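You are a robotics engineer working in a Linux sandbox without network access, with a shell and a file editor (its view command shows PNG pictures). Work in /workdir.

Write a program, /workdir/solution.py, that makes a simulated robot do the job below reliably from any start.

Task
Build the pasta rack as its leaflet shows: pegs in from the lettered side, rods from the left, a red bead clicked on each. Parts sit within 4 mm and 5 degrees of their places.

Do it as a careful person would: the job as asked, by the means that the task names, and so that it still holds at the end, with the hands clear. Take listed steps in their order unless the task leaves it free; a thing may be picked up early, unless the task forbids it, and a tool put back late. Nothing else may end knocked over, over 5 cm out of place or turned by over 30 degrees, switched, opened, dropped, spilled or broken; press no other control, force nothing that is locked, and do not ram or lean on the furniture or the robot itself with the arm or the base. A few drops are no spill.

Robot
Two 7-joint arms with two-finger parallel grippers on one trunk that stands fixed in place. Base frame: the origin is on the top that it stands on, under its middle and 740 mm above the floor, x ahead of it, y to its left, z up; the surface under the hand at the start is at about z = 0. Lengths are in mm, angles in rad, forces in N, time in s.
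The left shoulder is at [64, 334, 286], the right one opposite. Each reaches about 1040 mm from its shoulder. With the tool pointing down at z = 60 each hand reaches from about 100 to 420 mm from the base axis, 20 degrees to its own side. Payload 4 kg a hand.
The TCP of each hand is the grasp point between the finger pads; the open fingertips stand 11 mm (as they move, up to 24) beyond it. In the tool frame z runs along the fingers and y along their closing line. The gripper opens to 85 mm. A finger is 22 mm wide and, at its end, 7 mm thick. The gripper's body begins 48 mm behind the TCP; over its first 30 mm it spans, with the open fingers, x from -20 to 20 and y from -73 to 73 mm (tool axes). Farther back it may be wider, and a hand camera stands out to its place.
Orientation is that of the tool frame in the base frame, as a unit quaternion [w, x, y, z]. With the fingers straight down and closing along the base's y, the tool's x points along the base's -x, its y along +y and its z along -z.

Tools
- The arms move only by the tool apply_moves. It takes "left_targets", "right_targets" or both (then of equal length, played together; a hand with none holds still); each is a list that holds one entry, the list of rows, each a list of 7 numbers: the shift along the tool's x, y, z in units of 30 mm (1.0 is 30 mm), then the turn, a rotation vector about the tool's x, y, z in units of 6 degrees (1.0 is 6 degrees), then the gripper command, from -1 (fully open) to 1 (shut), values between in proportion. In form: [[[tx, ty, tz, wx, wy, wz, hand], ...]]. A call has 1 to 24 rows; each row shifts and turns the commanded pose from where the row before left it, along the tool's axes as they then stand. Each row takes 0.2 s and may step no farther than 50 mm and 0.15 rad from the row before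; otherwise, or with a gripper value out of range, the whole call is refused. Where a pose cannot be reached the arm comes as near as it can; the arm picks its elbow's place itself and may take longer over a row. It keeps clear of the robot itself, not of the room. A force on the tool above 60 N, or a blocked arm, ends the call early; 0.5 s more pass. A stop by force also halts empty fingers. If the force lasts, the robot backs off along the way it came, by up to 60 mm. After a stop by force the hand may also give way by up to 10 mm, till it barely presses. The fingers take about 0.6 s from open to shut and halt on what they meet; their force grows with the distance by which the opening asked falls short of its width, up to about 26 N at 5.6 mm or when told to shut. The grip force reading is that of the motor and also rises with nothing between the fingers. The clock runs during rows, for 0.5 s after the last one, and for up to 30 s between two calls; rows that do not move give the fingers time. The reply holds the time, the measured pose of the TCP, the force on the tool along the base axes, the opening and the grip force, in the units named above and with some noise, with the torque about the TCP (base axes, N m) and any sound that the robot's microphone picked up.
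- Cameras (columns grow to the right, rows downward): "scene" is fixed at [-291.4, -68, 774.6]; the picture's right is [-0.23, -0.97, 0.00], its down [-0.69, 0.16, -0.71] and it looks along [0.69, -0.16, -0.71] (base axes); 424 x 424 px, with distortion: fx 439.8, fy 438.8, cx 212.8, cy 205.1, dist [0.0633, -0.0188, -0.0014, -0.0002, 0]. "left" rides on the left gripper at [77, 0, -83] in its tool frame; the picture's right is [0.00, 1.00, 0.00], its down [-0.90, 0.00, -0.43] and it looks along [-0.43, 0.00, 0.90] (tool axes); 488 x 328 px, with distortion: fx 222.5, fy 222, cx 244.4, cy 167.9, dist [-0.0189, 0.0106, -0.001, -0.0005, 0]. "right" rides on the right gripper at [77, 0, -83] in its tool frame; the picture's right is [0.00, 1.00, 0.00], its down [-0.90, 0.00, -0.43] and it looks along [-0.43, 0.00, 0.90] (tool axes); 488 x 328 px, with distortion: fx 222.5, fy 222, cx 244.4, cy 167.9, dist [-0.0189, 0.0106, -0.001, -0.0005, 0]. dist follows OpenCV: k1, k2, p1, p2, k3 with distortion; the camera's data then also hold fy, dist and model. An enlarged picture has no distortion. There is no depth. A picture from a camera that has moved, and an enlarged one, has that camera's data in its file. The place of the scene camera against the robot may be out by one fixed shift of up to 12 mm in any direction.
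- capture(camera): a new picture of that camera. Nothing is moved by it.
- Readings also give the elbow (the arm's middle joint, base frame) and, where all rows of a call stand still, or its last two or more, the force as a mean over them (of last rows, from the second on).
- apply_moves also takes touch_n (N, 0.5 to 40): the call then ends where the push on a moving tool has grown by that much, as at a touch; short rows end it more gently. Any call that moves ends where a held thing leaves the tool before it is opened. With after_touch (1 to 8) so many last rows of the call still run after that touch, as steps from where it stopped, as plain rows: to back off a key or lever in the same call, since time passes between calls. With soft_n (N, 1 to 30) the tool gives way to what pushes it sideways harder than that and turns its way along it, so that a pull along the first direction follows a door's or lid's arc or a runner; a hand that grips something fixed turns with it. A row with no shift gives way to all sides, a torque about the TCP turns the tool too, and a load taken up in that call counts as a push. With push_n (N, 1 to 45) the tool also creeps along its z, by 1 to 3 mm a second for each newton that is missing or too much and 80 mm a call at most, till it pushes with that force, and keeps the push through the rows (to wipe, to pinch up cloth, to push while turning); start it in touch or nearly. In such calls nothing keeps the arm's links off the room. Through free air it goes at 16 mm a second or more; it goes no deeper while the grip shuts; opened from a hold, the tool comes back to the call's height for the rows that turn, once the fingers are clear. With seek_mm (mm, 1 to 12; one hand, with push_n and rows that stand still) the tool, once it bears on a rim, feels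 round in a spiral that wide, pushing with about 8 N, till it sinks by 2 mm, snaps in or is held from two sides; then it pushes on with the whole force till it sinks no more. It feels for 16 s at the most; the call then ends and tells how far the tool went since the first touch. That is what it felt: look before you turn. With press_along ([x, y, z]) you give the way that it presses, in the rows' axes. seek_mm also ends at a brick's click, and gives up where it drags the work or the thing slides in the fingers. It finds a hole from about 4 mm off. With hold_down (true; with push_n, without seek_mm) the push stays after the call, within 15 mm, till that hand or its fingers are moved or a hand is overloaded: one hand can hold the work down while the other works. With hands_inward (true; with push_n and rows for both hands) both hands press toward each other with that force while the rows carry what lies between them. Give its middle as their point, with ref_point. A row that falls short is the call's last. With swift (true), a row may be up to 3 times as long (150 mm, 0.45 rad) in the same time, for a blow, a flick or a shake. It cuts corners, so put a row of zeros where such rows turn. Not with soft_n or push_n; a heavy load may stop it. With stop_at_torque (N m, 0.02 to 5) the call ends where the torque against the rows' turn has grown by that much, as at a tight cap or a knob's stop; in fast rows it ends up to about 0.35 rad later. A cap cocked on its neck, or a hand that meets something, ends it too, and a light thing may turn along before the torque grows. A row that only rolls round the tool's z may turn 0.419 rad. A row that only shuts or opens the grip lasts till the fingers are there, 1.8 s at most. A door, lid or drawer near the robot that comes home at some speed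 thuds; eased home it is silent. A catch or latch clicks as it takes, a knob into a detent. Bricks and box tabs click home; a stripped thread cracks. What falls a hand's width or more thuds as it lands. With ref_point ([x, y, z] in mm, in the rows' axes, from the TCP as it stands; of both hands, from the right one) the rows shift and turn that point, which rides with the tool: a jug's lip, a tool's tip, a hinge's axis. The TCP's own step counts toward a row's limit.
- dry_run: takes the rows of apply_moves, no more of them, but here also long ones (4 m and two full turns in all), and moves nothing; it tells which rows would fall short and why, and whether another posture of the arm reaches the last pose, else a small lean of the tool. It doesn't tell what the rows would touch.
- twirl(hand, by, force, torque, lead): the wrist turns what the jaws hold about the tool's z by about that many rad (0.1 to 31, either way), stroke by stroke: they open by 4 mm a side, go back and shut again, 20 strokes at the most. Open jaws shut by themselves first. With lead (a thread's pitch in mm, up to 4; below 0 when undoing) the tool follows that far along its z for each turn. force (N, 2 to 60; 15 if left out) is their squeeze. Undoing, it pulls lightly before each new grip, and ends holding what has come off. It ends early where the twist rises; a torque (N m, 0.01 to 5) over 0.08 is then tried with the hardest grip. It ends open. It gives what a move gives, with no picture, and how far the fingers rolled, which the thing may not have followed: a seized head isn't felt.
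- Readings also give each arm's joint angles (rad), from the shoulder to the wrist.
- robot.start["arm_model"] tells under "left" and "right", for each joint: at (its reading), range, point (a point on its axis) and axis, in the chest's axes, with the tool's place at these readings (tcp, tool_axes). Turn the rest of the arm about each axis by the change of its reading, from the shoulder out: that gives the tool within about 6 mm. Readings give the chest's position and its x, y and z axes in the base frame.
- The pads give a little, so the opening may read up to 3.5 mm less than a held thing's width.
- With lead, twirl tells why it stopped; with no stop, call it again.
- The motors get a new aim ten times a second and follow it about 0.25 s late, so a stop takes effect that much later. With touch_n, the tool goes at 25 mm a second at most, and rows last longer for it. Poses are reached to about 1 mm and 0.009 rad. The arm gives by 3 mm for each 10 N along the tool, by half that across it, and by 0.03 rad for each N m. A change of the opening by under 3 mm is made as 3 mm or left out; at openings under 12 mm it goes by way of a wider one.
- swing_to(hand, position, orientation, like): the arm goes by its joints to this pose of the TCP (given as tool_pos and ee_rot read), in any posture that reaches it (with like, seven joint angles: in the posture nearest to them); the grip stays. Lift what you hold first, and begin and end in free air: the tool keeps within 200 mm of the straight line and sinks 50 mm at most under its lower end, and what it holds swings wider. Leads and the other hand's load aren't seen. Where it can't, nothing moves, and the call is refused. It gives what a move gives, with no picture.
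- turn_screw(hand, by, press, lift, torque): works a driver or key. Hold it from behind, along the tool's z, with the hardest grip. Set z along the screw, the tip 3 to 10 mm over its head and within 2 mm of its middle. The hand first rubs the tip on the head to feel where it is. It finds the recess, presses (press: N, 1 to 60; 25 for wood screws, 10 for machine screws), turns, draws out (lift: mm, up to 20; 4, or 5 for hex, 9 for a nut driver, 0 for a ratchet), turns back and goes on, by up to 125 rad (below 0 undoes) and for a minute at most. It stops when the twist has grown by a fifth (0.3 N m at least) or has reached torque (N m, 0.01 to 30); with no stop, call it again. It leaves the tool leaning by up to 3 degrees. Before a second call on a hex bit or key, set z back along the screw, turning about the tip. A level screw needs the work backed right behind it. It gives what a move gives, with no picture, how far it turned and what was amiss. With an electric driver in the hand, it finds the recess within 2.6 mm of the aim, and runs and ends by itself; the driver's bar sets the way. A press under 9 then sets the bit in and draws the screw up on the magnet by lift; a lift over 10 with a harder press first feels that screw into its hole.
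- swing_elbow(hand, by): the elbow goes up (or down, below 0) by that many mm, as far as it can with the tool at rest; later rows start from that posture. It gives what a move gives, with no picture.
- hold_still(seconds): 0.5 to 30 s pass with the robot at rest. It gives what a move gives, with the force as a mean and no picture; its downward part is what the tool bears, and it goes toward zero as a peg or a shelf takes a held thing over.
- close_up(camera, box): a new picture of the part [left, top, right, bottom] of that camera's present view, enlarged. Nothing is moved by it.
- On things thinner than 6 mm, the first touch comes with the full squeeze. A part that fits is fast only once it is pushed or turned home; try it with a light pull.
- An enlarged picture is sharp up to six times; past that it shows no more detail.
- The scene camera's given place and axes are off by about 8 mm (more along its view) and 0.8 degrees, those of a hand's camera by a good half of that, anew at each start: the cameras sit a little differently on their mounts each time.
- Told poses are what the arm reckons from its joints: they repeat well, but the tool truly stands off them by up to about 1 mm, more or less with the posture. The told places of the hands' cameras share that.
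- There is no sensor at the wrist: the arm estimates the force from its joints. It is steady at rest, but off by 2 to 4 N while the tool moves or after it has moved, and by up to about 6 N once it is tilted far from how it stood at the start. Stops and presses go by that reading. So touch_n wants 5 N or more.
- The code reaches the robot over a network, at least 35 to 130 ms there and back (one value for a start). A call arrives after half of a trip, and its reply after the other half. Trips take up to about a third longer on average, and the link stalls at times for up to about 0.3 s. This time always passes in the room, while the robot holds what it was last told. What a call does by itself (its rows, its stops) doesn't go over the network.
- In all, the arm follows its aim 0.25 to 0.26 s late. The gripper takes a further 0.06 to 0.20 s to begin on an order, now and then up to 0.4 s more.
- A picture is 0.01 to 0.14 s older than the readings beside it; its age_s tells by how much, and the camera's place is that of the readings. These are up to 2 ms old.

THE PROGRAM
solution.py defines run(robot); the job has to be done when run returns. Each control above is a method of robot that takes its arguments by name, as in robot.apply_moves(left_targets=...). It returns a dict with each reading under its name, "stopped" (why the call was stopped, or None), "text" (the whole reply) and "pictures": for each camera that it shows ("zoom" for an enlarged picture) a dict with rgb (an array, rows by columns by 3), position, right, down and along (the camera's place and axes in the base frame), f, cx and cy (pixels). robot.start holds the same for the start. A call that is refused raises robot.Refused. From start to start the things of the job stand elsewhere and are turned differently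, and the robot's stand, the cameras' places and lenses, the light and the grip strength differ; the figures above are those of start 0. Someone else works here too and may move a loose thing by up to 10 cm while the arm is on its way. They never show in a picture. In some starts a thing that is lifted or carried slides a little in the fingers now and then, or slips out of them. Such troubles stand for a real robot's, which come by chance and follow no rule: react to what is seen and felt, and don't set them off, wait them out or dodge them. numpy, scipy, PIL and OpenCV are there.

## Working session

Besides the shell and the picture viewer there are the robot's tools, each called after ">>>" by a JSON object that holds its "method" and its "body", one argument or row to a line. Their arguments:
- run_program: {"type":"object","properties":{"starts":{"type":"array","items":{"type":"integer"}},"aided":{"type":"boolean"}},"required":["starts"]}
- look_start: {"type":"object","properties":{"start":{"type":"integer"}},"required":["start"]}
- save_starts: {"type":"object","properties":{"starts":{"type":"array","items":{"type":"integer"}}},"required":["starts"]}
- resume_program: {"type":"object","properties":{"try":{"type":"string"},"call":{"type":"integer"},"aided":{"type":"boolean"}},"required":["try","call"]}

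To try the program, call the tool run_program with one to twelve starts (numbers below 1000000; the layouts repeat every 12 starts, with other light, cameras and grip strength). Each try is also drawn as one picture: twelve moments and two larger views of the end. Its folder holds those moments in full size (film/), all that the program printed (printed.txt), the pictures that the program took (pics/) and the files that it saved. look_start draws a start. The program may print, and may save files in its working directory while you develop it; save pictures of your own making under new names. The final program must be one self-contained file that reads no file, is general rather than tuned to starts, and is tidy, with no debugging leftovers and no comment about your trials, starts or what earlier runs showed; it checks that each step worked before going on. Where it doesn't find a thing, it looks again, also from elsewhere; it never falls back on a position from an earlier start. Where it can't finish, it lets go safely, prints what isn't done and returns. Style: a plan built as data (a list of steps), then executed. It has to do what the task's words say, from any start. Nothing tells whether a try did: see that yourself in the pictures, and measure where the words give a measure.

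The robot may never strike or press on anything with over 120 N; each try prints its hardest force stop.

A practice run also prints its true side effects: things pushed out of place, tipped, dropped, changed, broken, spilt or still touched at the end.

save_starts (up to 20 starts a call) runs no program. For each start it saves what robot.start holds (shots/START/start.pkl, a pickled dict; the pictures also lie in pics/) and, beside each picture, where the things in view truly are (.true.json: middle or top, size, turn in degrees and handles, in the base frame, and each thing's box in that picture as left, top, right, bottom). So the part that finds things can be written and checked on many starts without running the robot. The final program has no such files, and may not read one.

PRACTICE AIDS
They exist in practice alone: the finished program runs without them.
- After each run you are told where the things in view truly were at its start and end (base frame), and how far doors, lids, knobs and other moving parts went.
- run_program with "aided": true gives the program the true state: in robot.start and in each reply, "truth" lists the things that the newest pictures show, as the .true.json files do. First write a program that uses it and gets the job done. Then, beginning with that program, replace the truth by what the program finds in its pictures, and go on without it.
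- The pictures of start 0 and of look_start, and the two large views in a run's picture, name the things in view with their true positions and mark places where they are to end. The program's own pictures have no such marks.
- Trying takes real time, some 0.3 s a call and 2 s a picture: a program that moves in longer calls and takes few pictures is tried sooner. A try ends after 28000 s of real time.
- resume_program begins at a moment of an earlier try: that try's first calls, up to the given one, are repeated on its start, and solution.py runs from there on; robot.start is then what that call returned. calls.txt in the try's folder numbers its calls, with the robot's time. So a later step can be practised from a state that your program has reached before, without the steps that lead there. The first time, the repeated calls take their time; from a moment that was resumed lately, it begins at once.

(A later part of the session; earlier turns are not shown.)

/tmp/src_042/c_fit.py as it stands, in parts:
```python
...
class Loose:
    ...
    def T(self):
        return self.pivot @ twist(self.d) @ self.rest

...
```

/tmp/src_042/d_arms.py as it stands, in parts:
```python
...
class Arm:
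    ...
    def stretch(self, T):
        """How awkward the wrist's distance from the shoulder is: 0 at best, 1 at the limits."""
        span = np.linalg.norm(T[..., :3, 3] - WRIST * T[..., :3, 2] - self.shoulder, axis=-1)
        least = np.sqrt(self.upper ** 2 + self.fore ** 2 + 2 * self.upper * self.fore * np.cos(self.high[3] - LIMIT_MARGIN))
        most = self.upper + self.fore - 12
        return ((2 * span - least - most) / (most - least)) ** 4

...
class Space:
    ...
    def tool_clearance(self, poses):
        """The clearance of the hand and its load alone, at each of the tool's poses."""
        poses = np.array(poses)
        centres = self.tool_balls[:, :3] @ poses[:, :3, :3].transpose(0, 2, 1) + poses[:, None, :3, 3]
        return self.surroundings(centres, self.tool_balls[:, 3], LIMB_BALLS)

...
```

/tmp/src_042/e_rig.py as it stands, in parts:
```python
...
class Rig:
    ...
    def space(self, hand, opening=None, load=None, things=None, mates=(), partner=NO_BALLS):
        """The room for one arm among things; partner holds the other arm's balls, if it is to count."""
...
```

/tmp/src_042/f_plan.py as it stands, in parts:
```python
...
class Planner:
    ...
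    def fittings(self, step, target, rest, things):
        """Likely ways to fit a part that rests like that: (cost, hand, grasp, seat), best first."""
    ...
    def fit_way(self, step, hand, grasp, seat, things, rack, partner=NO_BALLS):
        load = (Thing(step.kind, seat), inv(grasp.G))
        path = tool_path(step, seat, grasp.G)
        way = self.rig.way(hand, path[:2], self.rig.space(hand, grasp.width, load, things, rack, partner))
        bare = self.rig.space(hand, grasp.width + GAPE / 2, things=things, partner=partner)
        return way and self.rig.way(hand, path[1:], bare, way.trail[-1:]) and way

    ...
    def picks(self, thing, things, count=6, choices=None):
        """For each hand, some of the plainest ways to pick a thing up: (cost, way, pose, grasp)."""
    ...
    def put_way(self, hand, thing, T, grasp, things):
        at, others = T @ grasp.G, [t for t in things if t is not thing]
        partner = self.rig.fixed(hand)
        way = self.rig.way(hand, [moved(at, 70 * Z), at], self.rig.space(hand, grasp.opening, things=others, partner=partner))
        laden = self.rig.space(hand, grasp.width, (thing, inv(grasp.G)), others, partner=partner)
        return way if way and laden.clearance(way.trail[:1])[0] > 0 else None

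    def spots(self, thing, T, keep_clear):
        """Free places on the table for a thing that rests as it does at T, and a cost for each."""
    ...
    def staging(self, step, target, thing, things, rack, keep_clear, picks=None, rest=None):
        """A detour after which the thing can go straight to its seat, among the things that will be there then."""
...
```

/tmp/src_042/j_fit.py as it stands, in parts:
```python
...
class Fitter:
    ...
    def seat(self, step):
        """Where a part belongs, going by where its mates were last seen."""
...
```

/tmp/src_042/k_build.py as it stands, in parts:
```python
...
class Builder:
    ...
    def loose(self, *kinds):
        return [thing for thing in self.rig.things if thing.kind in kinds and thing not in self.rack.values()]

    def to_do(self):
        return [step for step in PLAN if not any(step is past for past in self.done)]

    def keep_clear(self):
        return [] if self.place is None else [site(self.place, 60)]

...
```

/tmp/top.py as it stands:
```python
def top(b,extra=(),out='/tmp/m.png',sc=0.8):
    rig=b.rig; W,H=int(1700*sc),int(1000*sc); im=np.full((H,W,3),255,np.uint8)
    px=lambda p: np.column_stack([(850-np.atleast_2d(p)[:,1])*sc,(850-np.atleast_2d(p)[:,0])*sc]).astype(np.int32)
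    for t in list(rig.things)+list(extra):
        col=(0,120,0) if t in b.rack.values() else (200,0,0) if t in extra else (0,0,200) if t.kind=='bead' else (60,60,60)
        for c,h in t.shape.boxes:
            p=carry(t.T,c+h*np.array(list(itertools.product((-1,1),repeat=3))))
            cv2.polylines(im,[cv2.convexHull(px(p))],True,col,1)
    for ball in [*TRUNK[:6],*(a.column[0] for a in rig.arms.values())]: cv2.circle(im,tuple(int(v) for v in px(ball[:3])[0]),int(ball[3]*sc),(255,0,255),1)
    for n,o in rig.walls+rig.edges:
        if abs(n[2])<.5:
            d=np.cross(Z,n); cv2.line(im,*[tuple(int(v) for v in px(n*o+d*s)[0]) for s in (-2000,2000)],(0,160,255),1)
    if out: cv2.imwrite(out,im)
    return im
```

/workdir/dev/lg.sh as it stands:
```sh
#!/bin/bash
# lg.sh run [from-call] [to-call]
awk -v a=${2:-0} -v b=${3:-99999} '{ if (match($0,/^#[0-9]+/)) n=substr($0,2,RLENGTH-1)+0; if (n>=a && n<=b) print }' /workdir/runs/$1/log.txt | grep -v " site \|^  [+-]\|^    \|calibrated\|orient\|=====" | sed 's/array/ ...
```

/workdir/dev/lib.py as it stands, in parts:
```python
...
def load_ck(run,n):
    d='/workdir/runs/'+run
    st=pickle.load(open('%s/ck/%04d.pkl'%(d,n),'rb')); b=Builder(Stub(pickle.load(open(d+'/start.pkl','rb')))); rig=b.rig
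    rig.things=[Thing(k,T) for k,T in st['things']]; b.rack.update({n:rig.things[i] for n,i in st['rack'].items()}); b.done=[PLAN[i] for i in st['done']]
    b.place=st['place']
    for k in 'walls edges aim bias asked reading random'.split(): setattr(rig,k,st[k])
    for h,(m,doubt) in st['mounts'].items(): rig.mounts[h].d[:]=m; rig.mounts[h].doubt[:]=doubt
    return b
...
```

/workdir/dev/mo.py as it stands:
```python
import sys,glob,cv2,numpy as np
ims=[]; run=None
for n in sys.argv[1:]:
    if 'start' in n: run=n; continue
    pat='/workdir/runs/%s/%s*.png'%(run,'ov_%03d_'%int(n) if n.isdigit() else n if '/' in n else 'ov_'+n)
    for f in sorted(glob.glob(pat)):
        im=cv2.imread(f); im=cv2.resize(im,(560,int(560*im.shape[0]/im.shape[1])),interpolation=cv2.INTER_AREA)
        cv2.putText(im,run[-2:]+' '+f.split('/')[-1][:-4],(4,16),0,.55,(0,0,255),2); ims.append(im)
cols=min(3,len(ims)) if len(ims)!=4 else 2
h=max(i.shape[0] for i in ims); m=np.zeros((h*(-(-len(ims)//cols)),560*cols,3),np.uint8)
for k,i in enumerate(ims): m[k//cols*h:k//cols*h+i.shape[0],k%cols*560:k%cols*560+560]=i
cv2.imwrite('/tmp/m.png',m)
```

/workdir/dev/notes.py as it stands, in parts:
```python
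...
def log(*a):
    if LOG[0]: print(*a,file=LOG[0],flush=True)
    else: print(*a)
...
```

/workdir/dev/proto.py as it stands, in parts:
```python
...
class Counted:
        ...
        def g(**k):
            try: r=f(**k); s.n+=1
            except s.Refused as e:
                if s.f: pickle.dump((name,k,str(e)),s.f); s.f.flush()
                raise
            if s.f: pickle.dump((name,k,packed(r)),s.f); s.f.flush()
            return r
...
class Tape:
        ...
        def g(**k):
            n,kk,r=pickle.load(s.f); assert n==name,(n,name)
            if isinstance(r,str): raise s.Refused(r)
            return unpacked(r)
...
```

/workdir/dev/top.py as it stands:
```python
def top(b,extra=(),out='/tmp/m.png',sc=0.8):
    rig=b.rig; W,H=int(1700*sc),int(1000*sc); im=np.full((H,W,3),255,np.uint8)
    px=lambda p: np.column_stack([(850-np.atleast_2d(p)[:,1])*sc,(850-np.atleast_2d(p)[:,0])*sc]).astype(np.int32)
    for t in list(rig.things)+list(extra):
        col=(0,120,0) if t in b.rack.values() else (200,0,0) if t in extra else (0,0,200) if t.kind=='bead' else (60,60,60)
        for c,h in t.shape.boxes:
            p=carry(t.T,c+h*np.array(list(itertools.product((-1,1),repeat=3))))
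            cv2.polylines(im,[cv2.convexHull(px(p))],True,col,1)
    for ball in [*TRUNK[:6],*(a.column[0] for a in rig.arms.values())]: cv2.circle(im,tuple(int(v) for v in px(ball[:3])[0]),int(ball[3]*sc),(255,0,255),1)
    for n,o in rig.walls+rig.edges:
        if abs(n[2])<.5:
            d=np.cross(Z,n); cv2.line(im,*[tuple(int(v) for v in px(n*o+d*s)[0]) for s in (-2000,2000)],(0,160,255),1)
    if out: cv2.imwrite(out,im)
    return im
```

View /tmp/m.png

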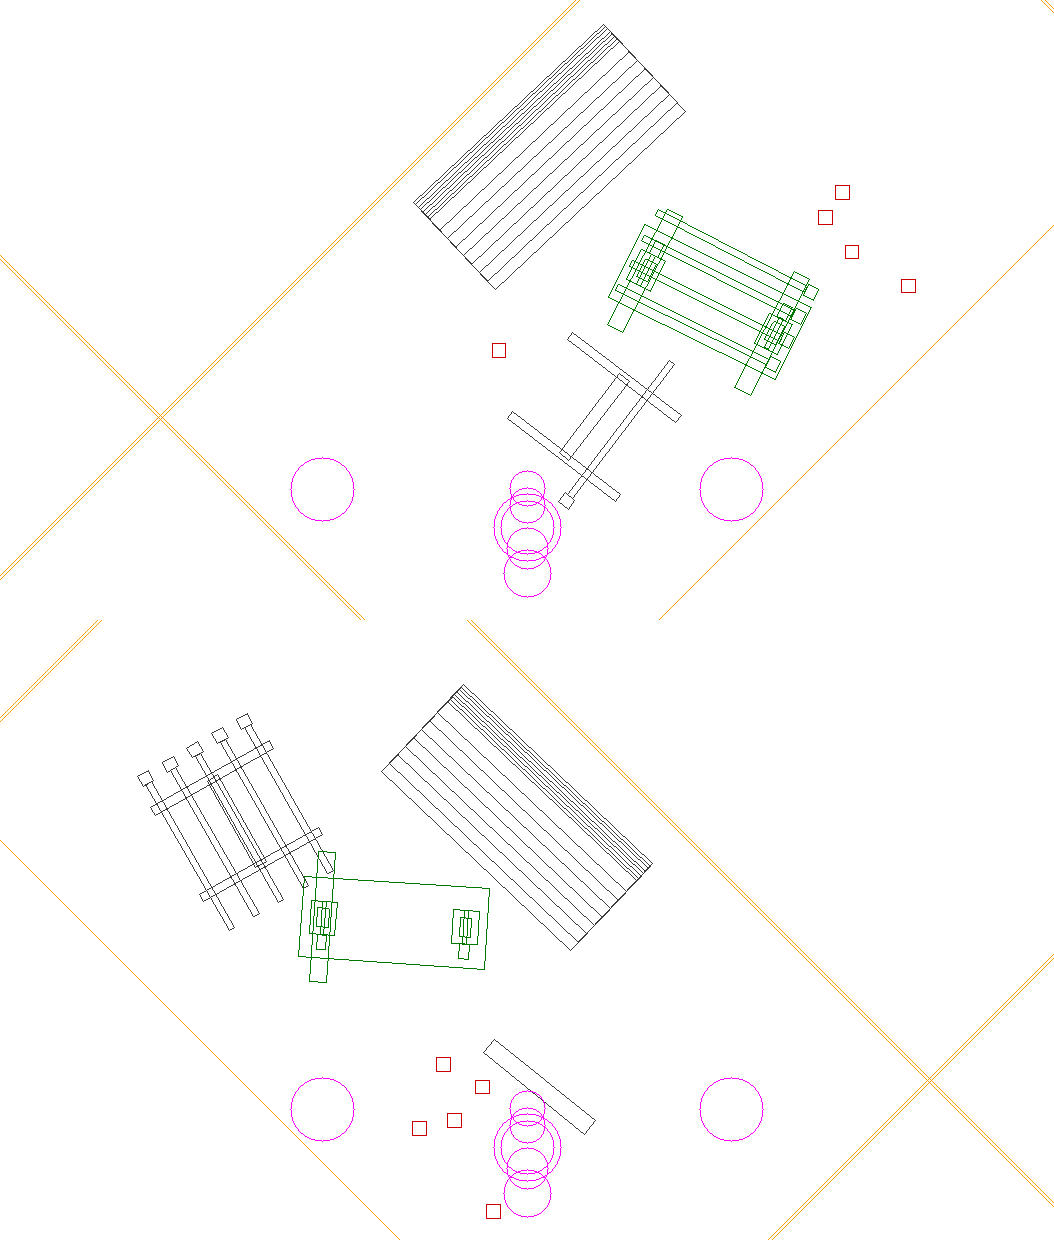

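```bash
cd /workdir; cat > /tmp/a.py <<'EOF'
exec(open('/workdir/dev/lib.py').read()); exec(open('/workdir/dev/top.py').read())
b=load_ck('042_start48',916); st=b.to_do()[0]; p=b.loose('rod')[0]; pl=b.planner; rack=list(b.rack.values())
others=[t for t in b.rig.things if t is not p]
for name,target in (('now',b.fitter.seat(st)),('nominal',b.rack['foot'].T@st.seat),('plan',b.place@st.seat)):
    f=pl.fittings(st,target,p.T,others); print(name,len(f))
    ok=[(round(c,2),h,g.tilt,g.G[:3,3].round()) for c,h,g,s in f if pl.fit_way(st,h,g,s,others,rack)]
    print(len(ok),ok[:5])
t=time.time(); print(pl.staging(st,b.fitter.seat(st),p,b.rig.things,rack,b.keep_clear()), time.time()-t)
EOF
OMP_NUM_THREADS=1 python /tmp/a.py; grep "site" runs/042_start48/log.txt | tail -8 | cut -c1-150; W=150 dev/lg.sh 042_start48 811 830 | head; W=150 dev/lg.sh 042_start48 293 330
```

```text
now 58
9 [(np.float64(0.34), 'right', 55, array([ 14.,   0., 114.])), (np.float64(0.35), 'right', 55, array([ 14.,   0., 114.])), (np.float64(0.49), 'right', 55, array([ 14.,   0., 114.])), (np.float64(0.6), 'right', 47, array([ 15.,   0., 115.])), (np.float64(0.6), 'right', 47, array([ 15.,   0., 115.]))]
nominal 57
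9 [(np.float64(0.33), 'right', 55, array([ 14.,   0., 114.])), (np.float64(0.35), 'right', 55, array([ 14.,   0., 114.])), (np.float64(0.48), 'right', 55, array([ 14.,   0., 114.])), (np.float64(0.6), 'right', 47, array([ 15.,   0., 115.])), (np.float64(0.6), 'right', 47, array([ 15.,   0., 115.]))]
plan 56
8 [(np.float64(0.36), 'right', 55, array([ 14.,   0., 114.])), (np.float64(0.4), 'right', 55, array([ 14.,   0., 114.])), (np.float64(0.56), 'right', 55, array([ 14.,   0., 114.])), (np.float64(0.62), 'right', 47, array([ 15.,   0., 115.])), (np.float64(0.64), 'right', 47, array([ 15.,   0., 115.]))]
None 8.400373220443726
#119 site (11, array([ 450., -330.,  -90.]), 'rod 5', (0, 0, 0), None, 2)
#119 site (12, array([ 330.,  150., -130.]), 'rod 5', (0, 0, 0), None, 0)
#119 site (13, array([ 420., -330., -110.]), 'rod 5', (0, 0, 0), None, 1)
#119 site (14, array([ 420., -300.,   90.]), '', (-8, -8, -1.5), np.float64(145.8147754970418), 1)
#119 site (15, array([ 360., -300.,   60.]), '', (-8, -8, -1.5), np.float64(144.6209082421472), 1)
#119 site (16, array([300., 210., -50.]), 'rod 5', (0, 0, 0), None, 0)
#119 site (17, array([240., 240.,  50.]), 'rod 5', (0, 0, 0), None, 0)
#119 site (18, array([ 450., -330.,  -70.]), 'bead 1', (-8, -8, -1.5), np.float64(153.7206052037142), 2)
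#811 measure rod sup 0.85 0.74 n 151 [-1.68 -0.15 -0.12 -0.33 0.1 0.01] WIDE
#811 seated rod 3 (True, ([-1.68, -0.15, -0.12, -0.33, 0.1 , 0.01]), ([-1.86, -0.41, -0.31, -0.4 , 0.18, 0.01]))
#811 STEP rod 4 thread 1300.8
#811 move ('rod', 'right', 27, ([205., -74., 18.]), ([240., 180., 8.]))
#822 measure rod sup 0.94 0.76 n 170 [-0.03 1.09 0. 0. 0. -0.09] 
#823 ground (0, '')
#826 grip t=1341.2 pos [198.2 -67.6 35.6] F [ 2.3 1.6 -1. ] open 9.5 22.7 
#828 lifted t=1343.7 pos [198.1 -67.2 105.7] F [ 1.9 0.9 -0.6] open 9.5 23.3 
#829 held rod sup 0.87 0.86 n 56 [-0. -0.17 -0. 0.03 0. -0.04] 
#293 measure post sup 0.99 0.98 n 100 [-0.02 0.14 -0. -0.03 0.01 0.06] 
#293 seated right post (True, ([-0.02, 0.14, -0. , -0.03, 0.01, 0.06]), ([-0.02, 0.14, -0. , -0.03, 0.01, 0.06]))
#293 STEP left peg thread 573.5
#293 fetch left peg ('right', 27, ([ 19., 7., -21.]), ([ 680., -564., 8.]))
#298 measure peg sup 1.00 0.99 n 147 [ 0.08 0.51 0. 0. 0. -0.06] 
#299 ground (60, ([ 764., -614., 8.]))
#299 TROUBLE something unknown lies in the hand's way
#307 measure foot sup 0.89 0.68 n 406 [-0.2 -0.34 -0. 0. 0. 0. ] 
#308 measure post sup 0.96 0.86 n 140 [-0. -0.05 -0.19 -0.01 0.01 -0.03] 
#308 seated right post (True, ([-0. , -0.05, -0.19, -0.01, 0.01, -0.03]), ([-0. , -0.05, -0.19, -0.01, 0.01, -0.03]))
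#309 hidden ('post', 0)
#309 seated left post (None, ([ 0.89, 1.56, -0.01, 0.14, 0.05, -0.38]), ([ 0.89, 1.56, -0.01, 0.14, 0.05, -0.38]))
#312 measure post sup 0.99 0.97 n 225 [ 0.25 -0.11 0.06 -0.18 0.16 -0.29] 
#312 seated left post (True, ([ 0.25, -0.11, 0.06, -0.18, 0.16, -0.29]), ([ 0.25, -0.11, 0.06, -0.18, 0.16, -0.29]))
#312 STEP left peg thread 599.5
#312 move ('peg', 'right', 0, ([ 766., -606., 8.]), ([ 645., -630., 8.]))
#317 measure peg sup 0.98 0.97 n 164 [0.29 0.37 0. 0. 0. 0.02] 
#318 ground (42, ([ 674., -569., 8.]))
#318 TROUBLE something unknown lies in the hand's way
#325 measure foot sup 0.90 0.70 n 407 [-0.01 -0.07 -0. 0. 0. -0. ] 
#326 measure post sup 0.97 0.86 n 140 [-0. -0.05 -0.2 -0.01 0.01 -0.03] 
#326 seated right post (True, ([-0. , -0.05, -0.2 , -0.01, 0.01, -0.03]), ([-0. , -0.05, -0.2 , -0.01, 0.01, -0.03]))
#327 hidden ('post', 0)
#327 seated left post (None, ([ 0.25, -0.11, 0.06, -0.18, 0.16, -0.29]), ([ 0.25, -0.11, 0.06, -0.18, 0.16, -0.29]))
#328 measure post sup 0.99 0.98 n 53 [ 0.37 0.04 -0.02 -0.02 0.27 0.11] 
#328 seated left post (True, ([ 0.37, 0.04, -0.02, -0.02, 0.27, 0.11]), ([ 0.37, 0.04, -0.02, -0.02, 0.27, 0.11]))
#328 STEP left peg thread 616.4
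#328 move ('peg', 'right', 0, ([ 767., -606., 8.]), ([ 555., -630., 8.]))
```

```bash
cd /workdir; cat > /tmp/a.py <<'EOF'
exec(open('/workdir/dev/lib.py').read()); exec(open('/workdir/dev/top.py').read())
b=load_ck('042_start48',916); st=b.to_do()[0]; p=b.loose('rod')[0]; pl=b.planner; rack=list(b.rack.values())
print(p.T)
for c,w,T,g in pl.picks(p,b.rig.things):
    poses,costs=pl.spots(p,T,b.keep_clear())
    s=b.rig.arms[w.hand].stretch(poses@g.G); k=np.argsort(s+costs)[:5]
    sp=b.rig.space(w.hand,g.opening,things=[])
    print(round(c,2),w.hand,g.tilt,g.G[:3,3].round(1),len(poses),(s<1).sum(),sp.tool_clearance(poses[k]@g.G)[:1],[bool(pl.put_way(w.hand,p,poses[i],g,b.rig.things)) for i in k])
EOF
OMP_NUM_THREADS=1 python /tmp/a.py; sed -n 1,60p src/b_shapes2.py
```

```text
[[  0.    -0.61   0.8   49.22]
 [  0.    -0.8   -0.61 -69.39]
 [  1.     0.     0.    18.5 ]
 [  0.     0.     0.     1.  ]]
0.57 left 0 [ 15.   0. 124.] 457 13 [-0.96] [False, False, False, False, False]
0.67 left 0 [ 15.   0. 124.] 457 13 [-0.96] [False, False, False, False, False]
0.96 left 0 [ 15.   0. 165.] 457 22 [-1.71] [False, False, False, False, False]
1.0 left 15 [ 17.    0.  128.6] 457 34 [-0.16] [False, False, False, False, False]
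1.04 left 15 [ 17.    0.  128.6] 457 34 [-0.16] [False, False, False, False, False]
1.05 left 0 [ 15.   0. 165.] 457 22 [-1.71] [False, False, False, False, False]
4.01 right 27 [ 17.   -3.6 116.4] 457 307 [-2.47] [False, False, False, False, False]
4.12 right 15 [ 16.7  -3.5 119.4] 457 342 [-2.83] [False, False, False, False, False]
4.42 right 15 [ 16.7  -3.5 119.4] 457 342 [-2.83] [False, False, False, False, False]
4.56 right 15 [ 16.7  -3.5 160.4] 457 364 [-3.59] [False, False, False, False, False]
4.75 right 27 [ 17.   -3.6 157.4] 457 329 [-3.23] [False, False, False, False, False]
4.79 right 15 [ 16.7  -3.5 160.4] 457 364 [-3.59] [False, False, False, False, False]


PLATE, SOCKET_X, SOCKET_FLOOR, SOCKET_TOP, SOCKET_SIDE, PEG_Z = 18.0, 115.0, 20.0, 54.0, 27.0, 39.0
POST_LENGTH, POST_HOLE = 230.0, 20.0
BAR_HEIGHT, BAR_SIDE, BAR_HOLE_Z, BAR_SINK = 43.0, 14.0, 31.0, 18.0
BAR_HOLES = (-88.0, -44.0, 0.0, 44.0, 88.0)
PEG_HEAD, PEG_SHANK, ROD_HEAD, ROD_SHAFT, BEAD_LENGTH, BEAD_SINK = 24.0, 54.0, 18.0, 271.0, 21.0, 12.0


def foot_shape(rounding=1.5, socket_rounding=0.5):
    shape = Shape().block((0, 0, PLATE / 2), (300, 130, PLATE), rounding)
    for x in (-SOCKET_X, SOCKET_X):
        shape.block((x, 0, (PLATE + SOCKET_TOP) / 2), (42, 2 * SOCKET_SIDE, SOCKET_TOP - PLATE), socket_rounding,
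                    skip=lambda middle: middle[2] < PLATE + 2)
        shape.window(np.array([x, 0, SOCKET_TOP - 0.2]), 9.35 * X, 15.3 * Y, Z)
        for side in (-1, 1):
            shape.hole(np.array([x, side * SOCKET_SIDE, PEG_Z]), side * Y, 3.6)
    return shape


def post_shape(rounding=1.0):
    shape = Shape().block((0, 0, POST_LENGTH / 2), (18, 30, POST_LENGTH), rounding)
    for side in (-1, 1):
        shape.hole(np.array([0, side * 15, POST_HOLE]), side * Y, 4.2)
    return shape


def bar_shape():
    shape = Shape().block((0, 0, BAR_HEIGHT / 2), (2 * BAR_SIDE, 210, BAR_HEIGHT))
    for y, side in itertools.product(BAR_HOLES, (-1, 1)):
        shape.hole(np.array([side * BAR_SIDE, y, BAR_HOLE_Z]), side * X, 5.45)
    return shape


def pin_shape(head_radius, head, dome, radius, length, tip_radius, chamfer, spacing):
    """A peg or rod along z, with its origin where the head meets the shaft."""
    profile = [(head_radius - dome, -head, 0), (head_radius - 0.3 * dome, 0.3 * dome - head, 0), (head_radius, dome - head, 0),
               (head_radius, 0, 1), (radius, 0, 0), (radius, length - chamfer, 0), (tip_radius, length, 0)]
    return Shape(spacing).turned(profile).round_bulk(head_radius, -head, 0).round_bulk(radius, 0, length)


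def bead_shape():
    """A bead along z, with its origin in the mouth of its hole."""
    profile = [(11, 0, 1), (11, BEAD_LENGTH - 3, 0), (10.1, BEAD_LENGTH - 0.9, 0), (8, BEAD_LENGTH, 0)]
    return Shape(1.5).turned(profile).round_bulk(11, 0, BEAD_LENGTH)


def rest_shape():
    """The stand on which the rods come, two rails and a spine; the rods lie along x."""
    shape = Shape(6).block((-80, 0, 7), (14, 220, 14)).block((80, 0, 7), (14, 220, 14))
    return shape.bulk((0, 0, 4), (160, 20, 8))


def leaflet_shape(width=420, depth=193, height=265, lean=150):
    """A folded card whose printed face looks toward -y and leans back."""
    shape, end = Shape(12), width / 2 * X
    hems, ridge = np.outer((-depth / 2, depth / 2), Y), np.array([0, lean - depth / 2, height])
    for low in np.arange(8) / 8:
        front, back = (hems + low * (ridge - hems))[:, 1]
        shape.bulk((0, (front + back) / 2, (low + 1 / 16) * height), (width, back - front, height / 8))
```

```bash
cd /workdir; cat > dev/pegstat.py <<'EOF'
import re,glob,sys
for f in sorted(glob.glob('/workdir/runs/%s*/log.txt'%sys.argv[1])):
    out=[];step=None
    for l in open(f):
        m=re.search(r'STEP (.*) (\w+) [\d.]+$',l)
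        if m:
            step=m.group(1)+' '+m.group(2)
            if sys.argv[2] in step: out.append(' |')
        if step and sys.argv[2] in step and ' inside ' in l:
            a=[float(x) for x in re.findall(r'-?\d+\.?\d*',l.split('inside')[1])]
            if a[1]<a[0]-3: out.append('%.0f/%.0f'%(a[1],a[0]))
    print(f.split('/')[-2],' '.join(out))
EOF
python dev/pegstat.py 042 peg;  python dev/pegstat.py 03[6-9] peg; python dev/pegstat.py 042 rod
```

```text
042_start48  |  |  | 42/54 50/54  |  | 5/12 50/54 51/54
042_start49  | 1/12 -1/12  | -0/12  |
042_start50  |  | 50/54 50/54 50/54 50/54 49/54 50/54 4/12 22/25 50/54 50/54
042_start51  |  |
042_start52  |  |
042_start53  |  | 51/54 50/54
042_start54  | -0/12 -0/12  |
042_start55  |  |
042_start56  |  |
042_start57  |  |
042_start58  |  |
042_start59  | 19/26 23/29 19/29 3/12 3/12 18/24 3/12 3/12  |  |
037_start12  |  | 51/54 51/54  |  |  |  |  |  |  |  |
037_start13  |
037_start14  |  |  |  |  |  |  |  |  |  |
037_start15  |  |
037_start16  | 51/54  |
037_start17  |  |
037_start18  |  |  |  | 50/54 50/54
037_start19  |  |
037_start20  |  |
037_start21  |  |
037_start22  | 50/54 50/54 9/12 51/54  | -1/12
037_start23  |  |  |  |  |  |  |  |
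038_start24 
038_start25 
038_start26 
038_start27 
038_start28 
038_start29 
038_start30 
038_start31 
038_start32 
038_start33 
038_start34 
038_start35 
039_start36  | 50/54 50/54 49/54 50/54 51/54 51/54  | 6/12 50/54 50/54
039_start37  | -1/12  |
039_start40  |  |  |  | 21/26
039_start42  |  | 21/24 50/54 50/54
042_start48  |  |  |  | 35/39  |  |  | 118/122  |  |  |  |  |  |  |  |  |
042_start49  |  |  |  |  |  |  |  |
042_start50  |  | 7/12  |  | 8/12  |  | 8/12  |  |  |  |
042_start51  |  | 3/12  |  | 8/12  |  | 8/12  |  | 4/12  |  |  |  |  |  |  |  |  |  |
042_start52  | 118/122  | 5/12 22/26  |  | 8/12 33/38  |  | 8/12 37/41  |  | 8/12  |  |
042_start53  | 8/12 63/66  | 34/38  | 106/109  |  |  |  | 8/12  | 106/110  |  |  |
042_start54  |  |  |  | 21/25  | 105/109  |  |  | 7/12  | 105/108  |
042_start55  | 7/12  | 8/12  |  | 8/12  | 64/68  | 41/45  |  | 8/12  |  |
042_start56  | 106/109  |  |  |  |  |  |  |  |  |
042_start57  |  |  | 106/109  | 8/12  | 105/109  | 21/24  | 88/104 58/65 7/12 2/12 117/122  |  |  |
042_start58  |  |  | 23/26  | 7/12  | 22/25  | 8/12  |  |  |  |
042_start59 
```

```bash
cd /workdir; grep -n "STEP right peg\|STEP left cross" runs/042_start50/log.txt; W=130 dev/lg.sh 042_start50 | awk '/STEP right peg/{p=1} p{print; n++} n>42{exit}'
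```

```text
122:#275 STEP right peg thread 521.5
212:#404 STEP left cross bar sink 690.4
#275 STEP right peg thread 521.5
#275 move ('peg', 'right', 38, ([ 185., -421., 8.]), ([ 285., -450., 8.]))
#283 measure peg sup 0.96 0.85 n 161 [ 0.02 -0.66 0. 0. 0. 0.19] 
#284 ground (0, '')
#287 grip t=545.0 pos [ 167.2 -408.4 28.8] F [ 2.7 2.4 -0.9] open 15.6 25.9 
#289 lifted t=547.4 pos [ 166.7 -408.5 98.6] F [ 1. 1.9 -2.3] open 15.6 26.2 
#290 held peg sup 0.98 0.97 n 76 [-0.39 -0.06 -0.13 0.01 -0.01 0. ] 
#295 ground (0, '')
#297 put t=565.6 pos [ 274.6 -429. 28.7] F [3.4 1.7 2.7] open 15.6 26.2 
#300 measure peg sup 0.99 0.99 n 160 [-1.09 0.66 0. 0. 0. -0.02] 
#300 fetch right peg ('left', 27, ([ 20., 0., -21.]), ([ 284., -449., 8.]))
#310 measure peg sup 0.98 0.96 n 151 [ 1.47 1.95 0. 0. 0. -0.25] 
#311 ground (0, '')
#314 grip t=590.8 pos [ 270. -414.8 29.3] F [0.5 0.6 3. ] open 15.6 25.7 
#316 lifted t=593.3 pos [ 270.1 -414.9 99.6] F [ 0. -0.2 0.3] open 15.6 26.1 
#317 held peg sup 1.00 0.99 n 82 [-0.31 -0.25 0.84 0.15 0.32 0.23] 
#325 ground (0, '')
#326 measure foot sup 0.81 0.37 n 210 [ 4.63 0.42 -0. 0. 0. -0.06] 
#328 measure foot sup 0.81 0.43 n 205 [-0.22 -0.31 -0. 0. 0. 0.28] 
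#329 held peg sup 0.99 0.97 n 83 [-0.28 -0.28 0.85 0.16 0.28 0.24] 
#333 pushed t=610.5 pos [300.8 -82.7 61.3] F [-0.7 -1.1 1.1] open 15.6 25.7 
#334 measure foot sup 0.78 0.63 n 204 [-0.83 0.13 -0. 0. 0. 0.25] 
#334 inside [12. 11.53 42.47]
#335 pushed t=612.6 pos [313.9 -83.4 61.1] F [-1. 0.6 1.8] open 15.6 25.8 
#336 measure foot sup 0.65 0.69 n 199 [ 0.95 0.18 -0. 0. 0. 1.02] 
#336 inside [24.53 21.93 32.07]
#337 pushed t=615.8 pos [345.4 -83.6 61.8] F [-3.5 0.8 0.9] open 15.6 25.9 
#338 measure foot sup 0.80 0.67 n 205 [ 4.1 -0.56 -0. 0. 0. -0.19] 
#338 inside [54. 49.54 4.46]
#339 pushed t=617.5 pos [349.3 -84.2 61.9] F [-4.5 0.3 2.1] open 15.6 26.0 
#340 measure foot sup 0.81 0.67 n 204 [ 2.39 -0. -0. 0. 0. 0.7 ] 
#340 inside [54. 49.77 4.23]
#342 measure foot sup 0.82 0.44 n 217 [-3.23 0.63 -0. 0. 0. -0.39] 
#343 measure foot sup 0.80 0.39 n 211 [-0.03 0.03 -0. 0. 0. 0.01] 
#345 measure foot sup 0.80 0.47 n 209 [ 0.29 -0.18 -0. 0. 0. -0.1 ] 
#346 held peg sup 0.97 0.94 n 84 [-0.55 -0.31 1.33 0.19 0.7 0.28] 
#351 pushed t=631.4 pos [306.7 -85.3 61.2] F [-0.4 -1.3 2.1] open 15.6 25.0 
#352 measure foot sup 0.78 0.66 n 211 [-0.8 0.9 -0. 0. 0. 0.25] 
#352 inside [12. 12.05 41.95]
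#353 pushed t=633.6 pos [320. -84.6 60.9] F [-0.2 -0.8 2.5] open 15.6 25.5 
#354 measure foot sup 0.69 0.70 n 208 [-0.06 -0.37 -0. 0. 0. 0.39] 
#354 inside [25.05 24.55 29.45]
#355 pushed t=636.5 pos [348. -84.1 61.2] F [-4.4 -0.8 3.7] open 15.6 26.4 
```

```bash
cd /workdir; python dev/mo.py 042_start50 328 336 338 042_start59 348 355 419
```

```text
(no output)
```

View /tmp/m.png

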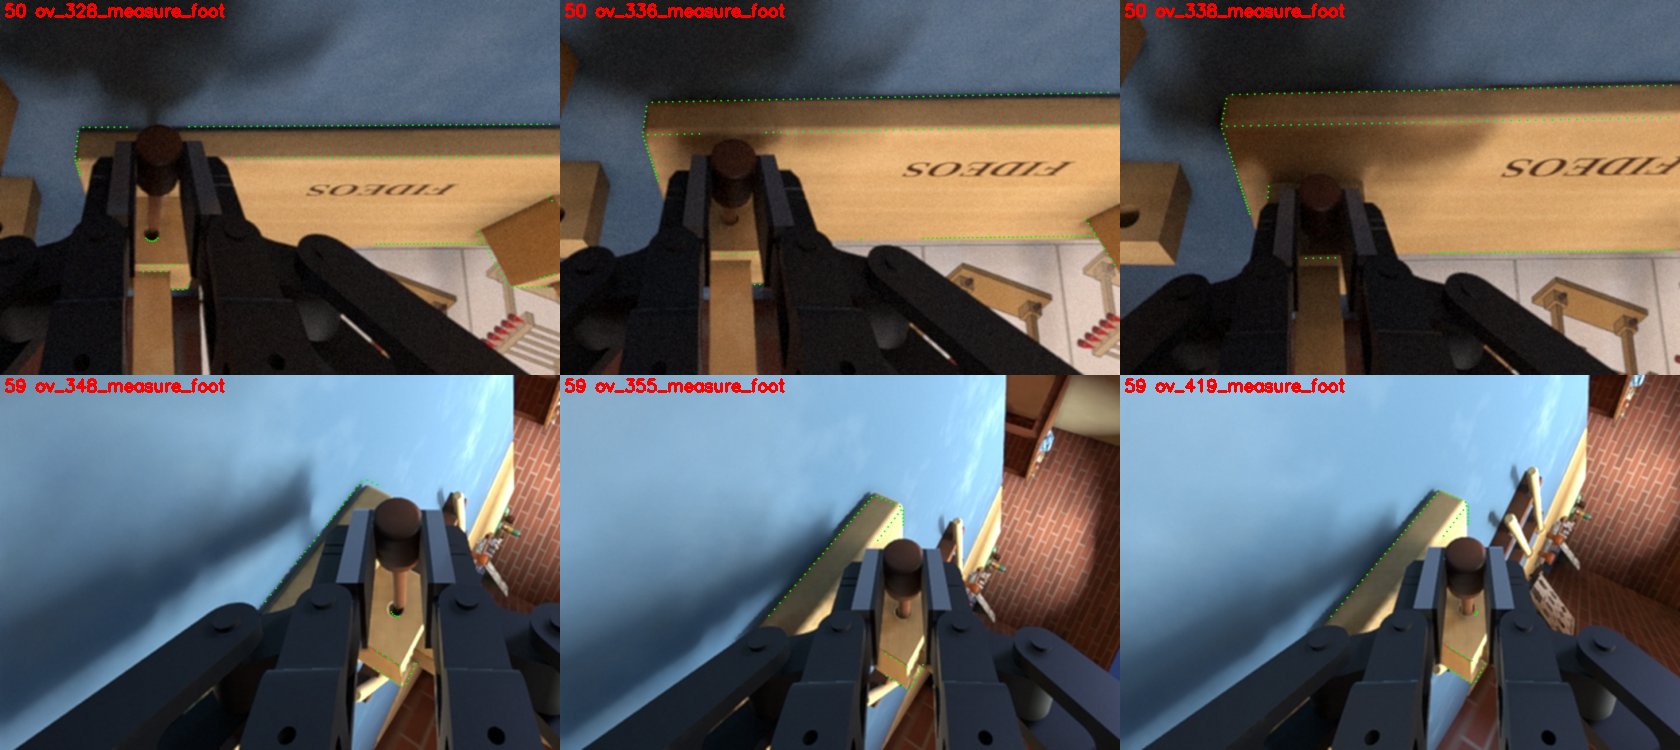

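```bash
cd /workdir; grep -n "STEP\|TROUBLE" runs/042_start51/log.txt | cut -c1-110 | awk '/bead 1/{p=1} p{print; n++} n>16{exit}'; W=150 dev/lg.sh 042_start51 | awk '/STEP bead 1/{p=1} p{print; n++} n>95{exit}' | grep -v "seated\|ground"
```

```text
425:#649 STEP bead 1 click 928.0
434:#671 TROUBLE the left cross bar is not where it was
454:#705 STEP bead 1 click 1007.5
462:#726 TROUBLE the fingers did not get hold of the bead
481:#749 STEP bead 1 click 1067.4
493:#788 TROUBLE the left cross bar is not where it was
513:#819 STEP bead 1 click 1168.7
593:#920 TROUBLE bead 1 has shifted in the fingers
620:#977 TROUBLE not in its seat: rod 1
640:#1083 STEP rod 1 thread 1639.7
641:#1083 TROUBLE no rod is to be found
659:#1159 STEP rod 1 thread 1826.1
660:#1159 TROUBLE no rod is to be found
678:#1200 STEP rod 1 thread 1917.3
679:#1200 TROUBLE no rod can be brought to its seat
694:#1211 STEP rod 1 thread 1944.2
695:#1211 TROUBLE no rod can be brought to its seat
#649 STEP bead 1 click 928.0
#649 fetch bead 1 ('right', 15, ([-1., -4., 29.]), ([222., -38., 10.]))
#654 measure bead sup 0.99 0.99 n 76 [-0.5 1.06 0. 0. 0. 0. ] 
#658 grip t=940.8 pos [221.2 -32.8 28.3] F [1.4 0.2 2.5] open 21.6 29.9 
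#660 lifted t=943.3 pos [220.8 -33.1 99. ] F [ 0.2 -0.5 -0.4] open 21.6 29.6 
#661 held bead sup 1.00 1.00 n 30 [-0.54 0.01 0.24 -0. -0.01 0. ] 
#665 measure foot sup 1.00 1.00 n 39 [ 3.65 0.01 0. 0. 0. -0.76] 
#671 measure bar sup 0.49 0.34 n 215 [ 0.21 6.04 0.09 0.03 -0.09 5.74] WIDE
#671 TROUBLE the left cross bar is not where it was
#678 put t=973.8 pos [108.2 138. 29.1] F [ 1.5 -0.8 1.8] open 21.6 29.7 
#681 measure bead sup 1.00 1.00 n 77 [-0.86 0.6 0. 0. 0. 0. ] 
#684 measure foot sup 0.91 0.73 n 317 [-1.79 -1.36 0. 0. 0. 0.31] 
#688 measure rod sup 0.85 0.79 n 158 [-0.01 0.44 -5.39 -0.28 -0.25 0. ] 
#691 measure rod sup 0.56 0.37 n 156 [ 3.93 10.71 -2.13 -0.4 -0.4 -0.1 ] WIDE
#694 measure rod sup 0.81 0.69 n 160 [ 0.33 -0.3 -2.13 -0.38 -0.2 -0.03] WIDE
#695 measure rod sup 0.78 0.72 n 163 [-0.99 -0.2 -1.46 -0.39 0.17 0.03] WIDE
#701 measure rod sup 0.68 0.40 n 162 [-1.47 -7.68 0.3 -0.85 -0.26 -0.06] WIDE
#704 measure peg sup 0.98 0.97 n 55 [-0.67 -1.44 0.3 -0.65 0.32 0. ] 
#705 measure peg sup 0.97 0.94 n 57 [ 0.02 -0.16 -0.35 0.03 0.03 0. ] 
#705 STEP bead 1 click 1007.5
#714 study bead sup 0.97 0.95 n 155 [ 0.65 -1.22 0. 0. 0. 0.02] WIDE
#714 study2 bead sup 0.97 0.95 n 155 [ 0.65 -1.22 0. 0. 0. 0.02] WIDE
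#714 fetch bead 1 ('right', 27, ([ 4., -7., 29.]), ([ 197., -119., 10.]))
#722 measure bead sup 0.99 0.99 n 76 [-0.69 0.7 0. 0. 0. 0. ] 
#726 grip t=1041.6 pos [ 198.6 -111. 28.2] F [0.8 0.9 1.8] open 0.0 25.1 
#726 TROUBLE the fingers did not get hold of the bead
#742 measure foot sup 0.90 0.84 n 400 [0.09 0.31 0. 0. 0. 0.02] 
#743 measure rod sup 0.94 0.86 n 96 [-0.29 0.61 -3.89 -0.03 -0.31 0. ] 
#744 measure rod sup 0.94 0.91 n 95 [-0.02 0.27 -1.98 -0.09 -0.52 0. ] 
#745 measure rod sup 0.90 0.88 n 116 [-0.12 -0.05 -0.72 -0.03 -0.43 0. ] 
#746 measure rod sup 0.93 0.92 n 139 [-0.06 -0.12 0.07 -0.1 -0.45 0. ] 
#747 measure rod sup 0.81 0.42 n 134 [-3.36 -1.91 4.78 -1.86 -2.2 -1.84] WIDE
#748 measure peg sup 0.94 0.90 n 37 [-0.06 -0.57 -0.54 -0.32 0.01 -0. ] 
#749 measure peg sup 0.95 0.92 n 74 [-0.57 0.93 -1.01 0.36 0.23 -0. ] 
#749 STEP bead 1 click 1067.4
#757 study bead sup 0.96 0.95 n 154 [0.57 0.38 0. 0. 0. 0.01] WIDE
#757 study2 bead sup 0.96 0.95 n 154 [0.57 0.38 0. 0. 0. 0.01] WIDE
#757 fetch bead 1 ('right', 15, ([-1., -4., 29.]), ([105., 134., 10.]))
#768 measure bead sup 1.00 1.00 n 72 [-0.8 1.55 -0. 0. 0. 0. ] 
#772 grip t=1105.7 pos [ 99.9 136.5 28.8] F [-0.1 -1.2 2.9] open 22.1 29.7 
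#774 lifted t=1108.5 pos [100.3 137. 99. ] F [ 1. -0.9 -1.2] open 22.1 29.7 
#775 held bead sup 1.00 1.00 n 36 [-0.33 -0.01 0.13 -0.01 -0.05 -0. ] 
#782 measure foot sup 0.87 0.85 n 301 [ 1.36 -0.05 0. 0. 0. -0.18] 
#788 measure bar sup 0.46 0.34 n 226 [ 1.31 3.9 -0.32 -1.22 -0.05 0.52] 
#788 TROUBLE the left cross bar is not where it was
#797 put t=1144.6 pos [101.1 133.6 28.8] F [-0.5 -0.3 1.2] open 22.1 29.7 
#800 measure bead sup 0.99 0.99 n 72 [ 0.3 -0.17 -0. 0. 0. 0. ] 
#803 measure foot sup 0.92 0.75 n 366 [-2.74 0.35 0. 0. 0. 0.55] 
#807 measure rod sup 0.77 0.69 n 156 [-0.11 -0.13 -4.52 -0.36 -0.01 0. ] 
#808 measure rod sup 0.88 0.81 n 133 [ 3.93 -1.96 -1.37 -0.45 0.28 0.07] WIDE
#811 measure rod sup 0.82 0.68 n 164 [ 0.02 -1.16 -0.98 -0.36 -0.05 -0. ] 
#812 measure rod sup 0.94 0.90 n 151 [-0.26 -1.2 -0.11 -0.43 -0.01 0. ] 
#815 measure rod sup 0.60 0.39 n 146 [-0.07 -0.66 0.42 -0.25 -0.43 0. ] 
#818 measure peg sup 0.96 0.94 n 53 [-0.26 -0.52 0.74 -0.33 0.17 -0. ] 
#819 measure peg sup 0.98 0.96 n 56 [-0.11 1.02 -0.16 0.39 0.07 -0. ] 
#819 STEP bead 1 click 1168.7
#833 study bead sup 0.97 0.94 n 156 [ 0.89 -0.96 0. 0. 0. 0.02] WIDE
#833 study2 bead sup 0.97 0.94 n 156 [ 0.89 -0.96 0. 0. 0. 0.02] WIDE
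#833 fetch bead 1 ('right', 15, ([-1., -4., 29.]), ([106., 134., 10.]))
#843 measure bead sup 0.99 0.99 n 72 [-0.7 1.56 -0. 0. 0. 0. ] 
#847 grip t=1210.0 pos [101.7 135.6 28. ] F [-0.2 -0.8 1.9] open 21.6 30.2 
#849 lifted t=1212.5 pos [102. 135.9 98.5] F [ 1.3 0.2 -1.3] open 21.6 30.1 
#850 held bead sup 1.00 1.00 n 35 [-0.31 0.01 -0.03 -0. -0.03 -0. ] 
#858 measure foot sup 0.86 0.83 n 297 [ 1.75 -0.89 0. 0. 0. -0.22] 
#864 measure bar sup 0.58 0.30 n 221 [-1.02 3.32 0.13 -0.37 -0.04 8.04] WIDE
#866 backed t=1237.8 pos [302.9 302.2 264.9] F [ 0.1 4.9 -2.6] open 0.0 24.0 
#867 measure bar sup 0.89 0.43 n 167 [ 1.23 3.37 -0.48 0.16 0.69 4.3 ] WIDE
#869 measure bar sup 0.95 0.92 n 98 [ 1.56 -0.73 -0.65 -0.02 0.16 4.63] WIDE
#869 held bead sup 1.00 0.99 n 35 [-0.28 0.05 0.13 0. -0.05 0. ] 
```

```bash
cd /workdir; W=130 dev/lg.sh 042_start51 528 650 | grep -v "seated\|ground\|grip\|lifted" | head -90; python dev/mo.py 042_start51 671 701 747 864 867 869
```

```text
#529 measure bar sup 0.98 0.92 n 271 [-0.72 0.13 -0.02 0.03 -0.37 -0.24] 
#529 held rod sup 0.90 0.85 n 71 [-0.1 -0.04 0. 0.12 -0.04 -0.08] 
#532 pushed t=794.4 pos [420.7 421.6 277.1] F [ 1.1 -0.7 -1.3] open 9.6 29.7 
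#533 measure bar sup 0.97 0.91 n 262 [-0.67 0.24 0.01 0.04 -0.34 -0.21] 
#533 inside [ 12. 11.96 110.04]
#534 pushed t=795.9 pos [421. 408.1 276.9] F [ 0.2 -0.6 -0.3] open 9.6 30.3 
#535 measure bar sup 0.98 0.97 n 262 [-0.99 0. -0.03 0.02 -0.35 -0.19] 
#535 inside [24.96 25.49 96.51]
#536 pushed t=798.7 pos [422.7 366.3 277.1] F [ 0.3 -0.3 -1.5] open 9.6 29.8 
#537 measure bar sup 0.98 0.96 n 244 [-1.06 0.15 -0.31 0.04 -0.46 -0.24] 
#537 inside [67.49 67.55 54.45]
#538 pushed t=801.6 pos [423.9 325. 277.8] F [ 1.2 0.9 -1.2] open 9.6 29.7 
#539 measure bar sup 0.97 0.92 n 233 [-0.63 0.34 -0.12 0.06 -0.27 -0.29] 
#539 inside [109.55 108.7 13.3 ]
#540 pushed t=803.1 pos [424.6 311.6 277.6] F [ 0. -0.5 -0.1] open 9.6 30.2 
#541 measure bar sup 1.00 0.99 n 209 [-0.87 0.25 -0.17 0.06 -0.3 -0.24] 
#541 inside [122. 122.21 -0.21]
#544 measure rod sup 0.93 0.77 n 194 [-0.23 -0.08 -0.55 -0.01 3.5 0. ] 
#544 STEP rod 4 feed 805.7
#548 measure rod sup 0.95 0.93 n 61 [ 0. 0.33 0.32 -0.01 0. 0. ] 
#553 measure bar sup 0.98 0.96 n 299 [-0.03 0.59 -0.18 0.07 -0.41 -1.12] 
#553 held rod sup 0.90 0.87 n 33 [-0.29 0.06 -0.07 -0.04 -0.03 0.04] 
#556 pushed t=821.3 pos [432.1 105.3 279.8] F [0. 3.1 1. ] open 9.6 30.0 
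#557 measure bar sup 0.99 0.97 n 263 [ 6.12 0.38 0.12 0.49 1.32 -2.06] 
#557 inside [12. 3.94 28.66]
#559 measure bar sup 0.97 0.94 n 300 [ 0.15 0.7 -0.21 0.08 -0.41 -0.91] 
#560 measure foot sup 0.95 0.92 n 143 [ 2.85 -0.25 0. 0. 0. -0.96] 
#562 measure bar sup 0.97 0.94 n 280 [ 0.11 -0.3 -0.15 0.08 -0.37 0.02] 
#562 held rod sup 0.90 0.88 n 33 [-0.33 0.07 -0.08 -0.03 -0.03 0.03] 
#566 aside bar sup 0.95 0.82 n 174 [ 0.06 -0.5 0.25 -0.07 -0.05 -0.03] 
#566 own rod sup 0.90 0.82 n 85 [ 0.8 0.15 -2.29 -0.02 0.12 0.03] 
#566 aside rod sup 0.90 0.82 n 85 [ 0.8 0.15 -2.29 -0.02 0.12 0.03] 
#566 tip shift [-0.91 -0.19 2.37]
#571 pushed t=834.3 pos [433.3 103.4 276.9] F [ 0.6 0.5 -0.2] open 9.6 30.3 
#572 measure bar sup 0.99 0.98 n 253 [-0.21 -0.38 -0.18 0.08 -0.32 0.02] 
#572 inside [12. 11.61 28.93]
#573 pushed t=835.7 pos [433.4 90.2 277.2] F [-0.4 -0.3 -0.6] open 9.6 29.3 
#574 measure bar sup 0.97 0.95 n 250 [-0.17 -0.33 -0.23 0.08 -0.25 0.01] 
#574 inside [24.61 24.62 15.88]
#575 pushed t=837.2 pos [433.7 74.8 276.8] F [1.2 0.6 0.1] open 9.6 29.7 
#576 measure bar sup 0.99 0.98 n 232 [-0.22 -0.26 -0.13 0.09 -0.3 0.01] 
#576 inside [40.5 40.44 0.11]
#582 measure rod sup 0.83 0.74 n 145 [-0.17 1.07 -0.01 0.1 -0.01 0. ] WIDE
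#582 STEP rod 5 thread 844.9
#582 fetch rod 5 ('left', 55, ([ 13., 5., 114.]), ([321., 483., 18.]))
#587 measure rod sup 0.95 0.90 n 134 [-1.34 0.06 -0. 0. 0. -0.17] 
#594 held rod sup 0.95 0.56 n 73 [ -0.19 0.08 -0.02 -0.31 -10.58 0.17] WIDE
#596 measure foot sup 0.89 0.74 n 376 [-0.89 -0.96 0. 0. 0. -0.21] 
#598 measure bar sup 0.94 0.82 n 210 [-0.76 0.27 -0.05 0.04 -0.35 -0.15] 
#599 held rod sup 0.93 0.89 n 150 [ 0.21 -0.04 -0.01 0.32 10.65 -0.18] WIDE
#603 aside bar sup 0.99 0.96 n 136 [-0.1 -0.87 0.49 -0.16 -0.04 0.09] 
#603 own rod sup 0.96 0.88 n 119 [ 0.62 -0.28 0.91 0.04 0. -0.02] 
#603 aside rod sup 0.96 0.88 n 119 [ 0.62 -0.28 0.91 0.04 0. -0.02] 
#603 tip shift [1.08 0.3 0.32]
#608 pushed t=879.4 pos [466.7 420.7 275.6] F [ 1. 0.5 -0.8] open 9.6 29.8 
#609 measure bar sup 0.97 0.95 n 153 [ 1.34 0.22 0.06 0.16 -0. -0.23] 
#609 inside [ 12. 10.35 111.65]
#610 pushed t=880.9 pos [467.1 407.3 275.7] F [ 0.4 0.9 -1.2] open 9.6 29.9 
#611 measure bar sup 0.96 0.93 n 164 [ 1.17 0.02 -0.02 0.18 -0.05 -0.38] 
#611 inside [23.35 23.63 98.37]
#612 pushed t=883.7 pos [467.5 365.5 276.5] F [ 0.5 0.9 -0.7] open 9.6 29.7 
#613 measure bar sup 0.96 0.92 n 157 [ 0.54 0.1 -0.11 0.2 -0.03 -0.48] 
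#613 inside [65.63 65.58 56.42]
#614 pushed t=886.6 pos [467.9 324.3 276.6] F [-0.7 0.3 -0.3] open 9.6 29.8 
#615 measure bar sup 0.96 0.92 n 141 [ 0.41 -0.03 -0.18 0.14 -0. -0.69] 
#615 inside [107.58 106.87 15.13]
#616 pushed t=888.0 pos [467.9 308.5 276.9] F [-0.4 1.1 -1.1] open 9.6 30.1 
#617 measure bar sup 0.96 0.88 n 128 [ 0.38 -0.54 -0.16 0.14 0.04 -0.73] 
#617 inside [122. 122.5 -0.5]
#623 measure rod sup 0.92 0.89 n 183 [ 0.48 -0.03 -2.18 -0.11 2.72 0. ] 
#623 STEP rod 5 feed 896.3
#629 measure rod sup 0.99 0.96 n 59 [ 0. -0.27 -2.15 -0.14 0. 0. ] 
#634 measure bar sup 0.98 0.96 n 231 [ 0.06 1.17 -0.3 0.04 -0.34 -0.53] 
#634 held rod sup 0.91 0.88 n 33 [-0.83 0.13 -0.2 -0.07 -0.08 0.06] 
#639 pushed t=918.7 pos [478.1 102.4 279.9] F [ 0.9 2.2 -0.5] open 9.6 30.1 
#640 measure bar sup 0.99 0.96 n 201 [-0.18 1.22 -0.3 0.04 -0.29 -0.47] 
#640 inside [12. 12.04 29.91]
#641 pushed t=920.1 pos [478.5 89.9 279.7] F [1.2 0.7 0.8] open 9.6 29.6 
#642 measure bar sup 0.98 0.92 n 197 [ 0.11 1.34 -0.4 0.13 -0.23 -1.44] 
#642 inside [25.04 23.02 17.13]
#643 pushed t=921.8 pos [479.4 72.3 280. ] F [-0.2 0.3 -0.8] open 9.6 30.1 
#644 measure bar sup 0.97 0.88 n 189 [ 1.61 1.71 -0.27 0.14 0.13 -1.98] 
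#644 inside [40.16 38.25 -0.43]
#649 measure rod sup 0.85 0.75 n 159 [-5.74 -4.16 -3.5 -1.08 -0.3 -0.15] WIDE
#649 STEP bead 1 click 928.0
#649 fetch bead 1 ('right', 15, ([-1., -4., 29.]), ([222., -38., 10.]))
```

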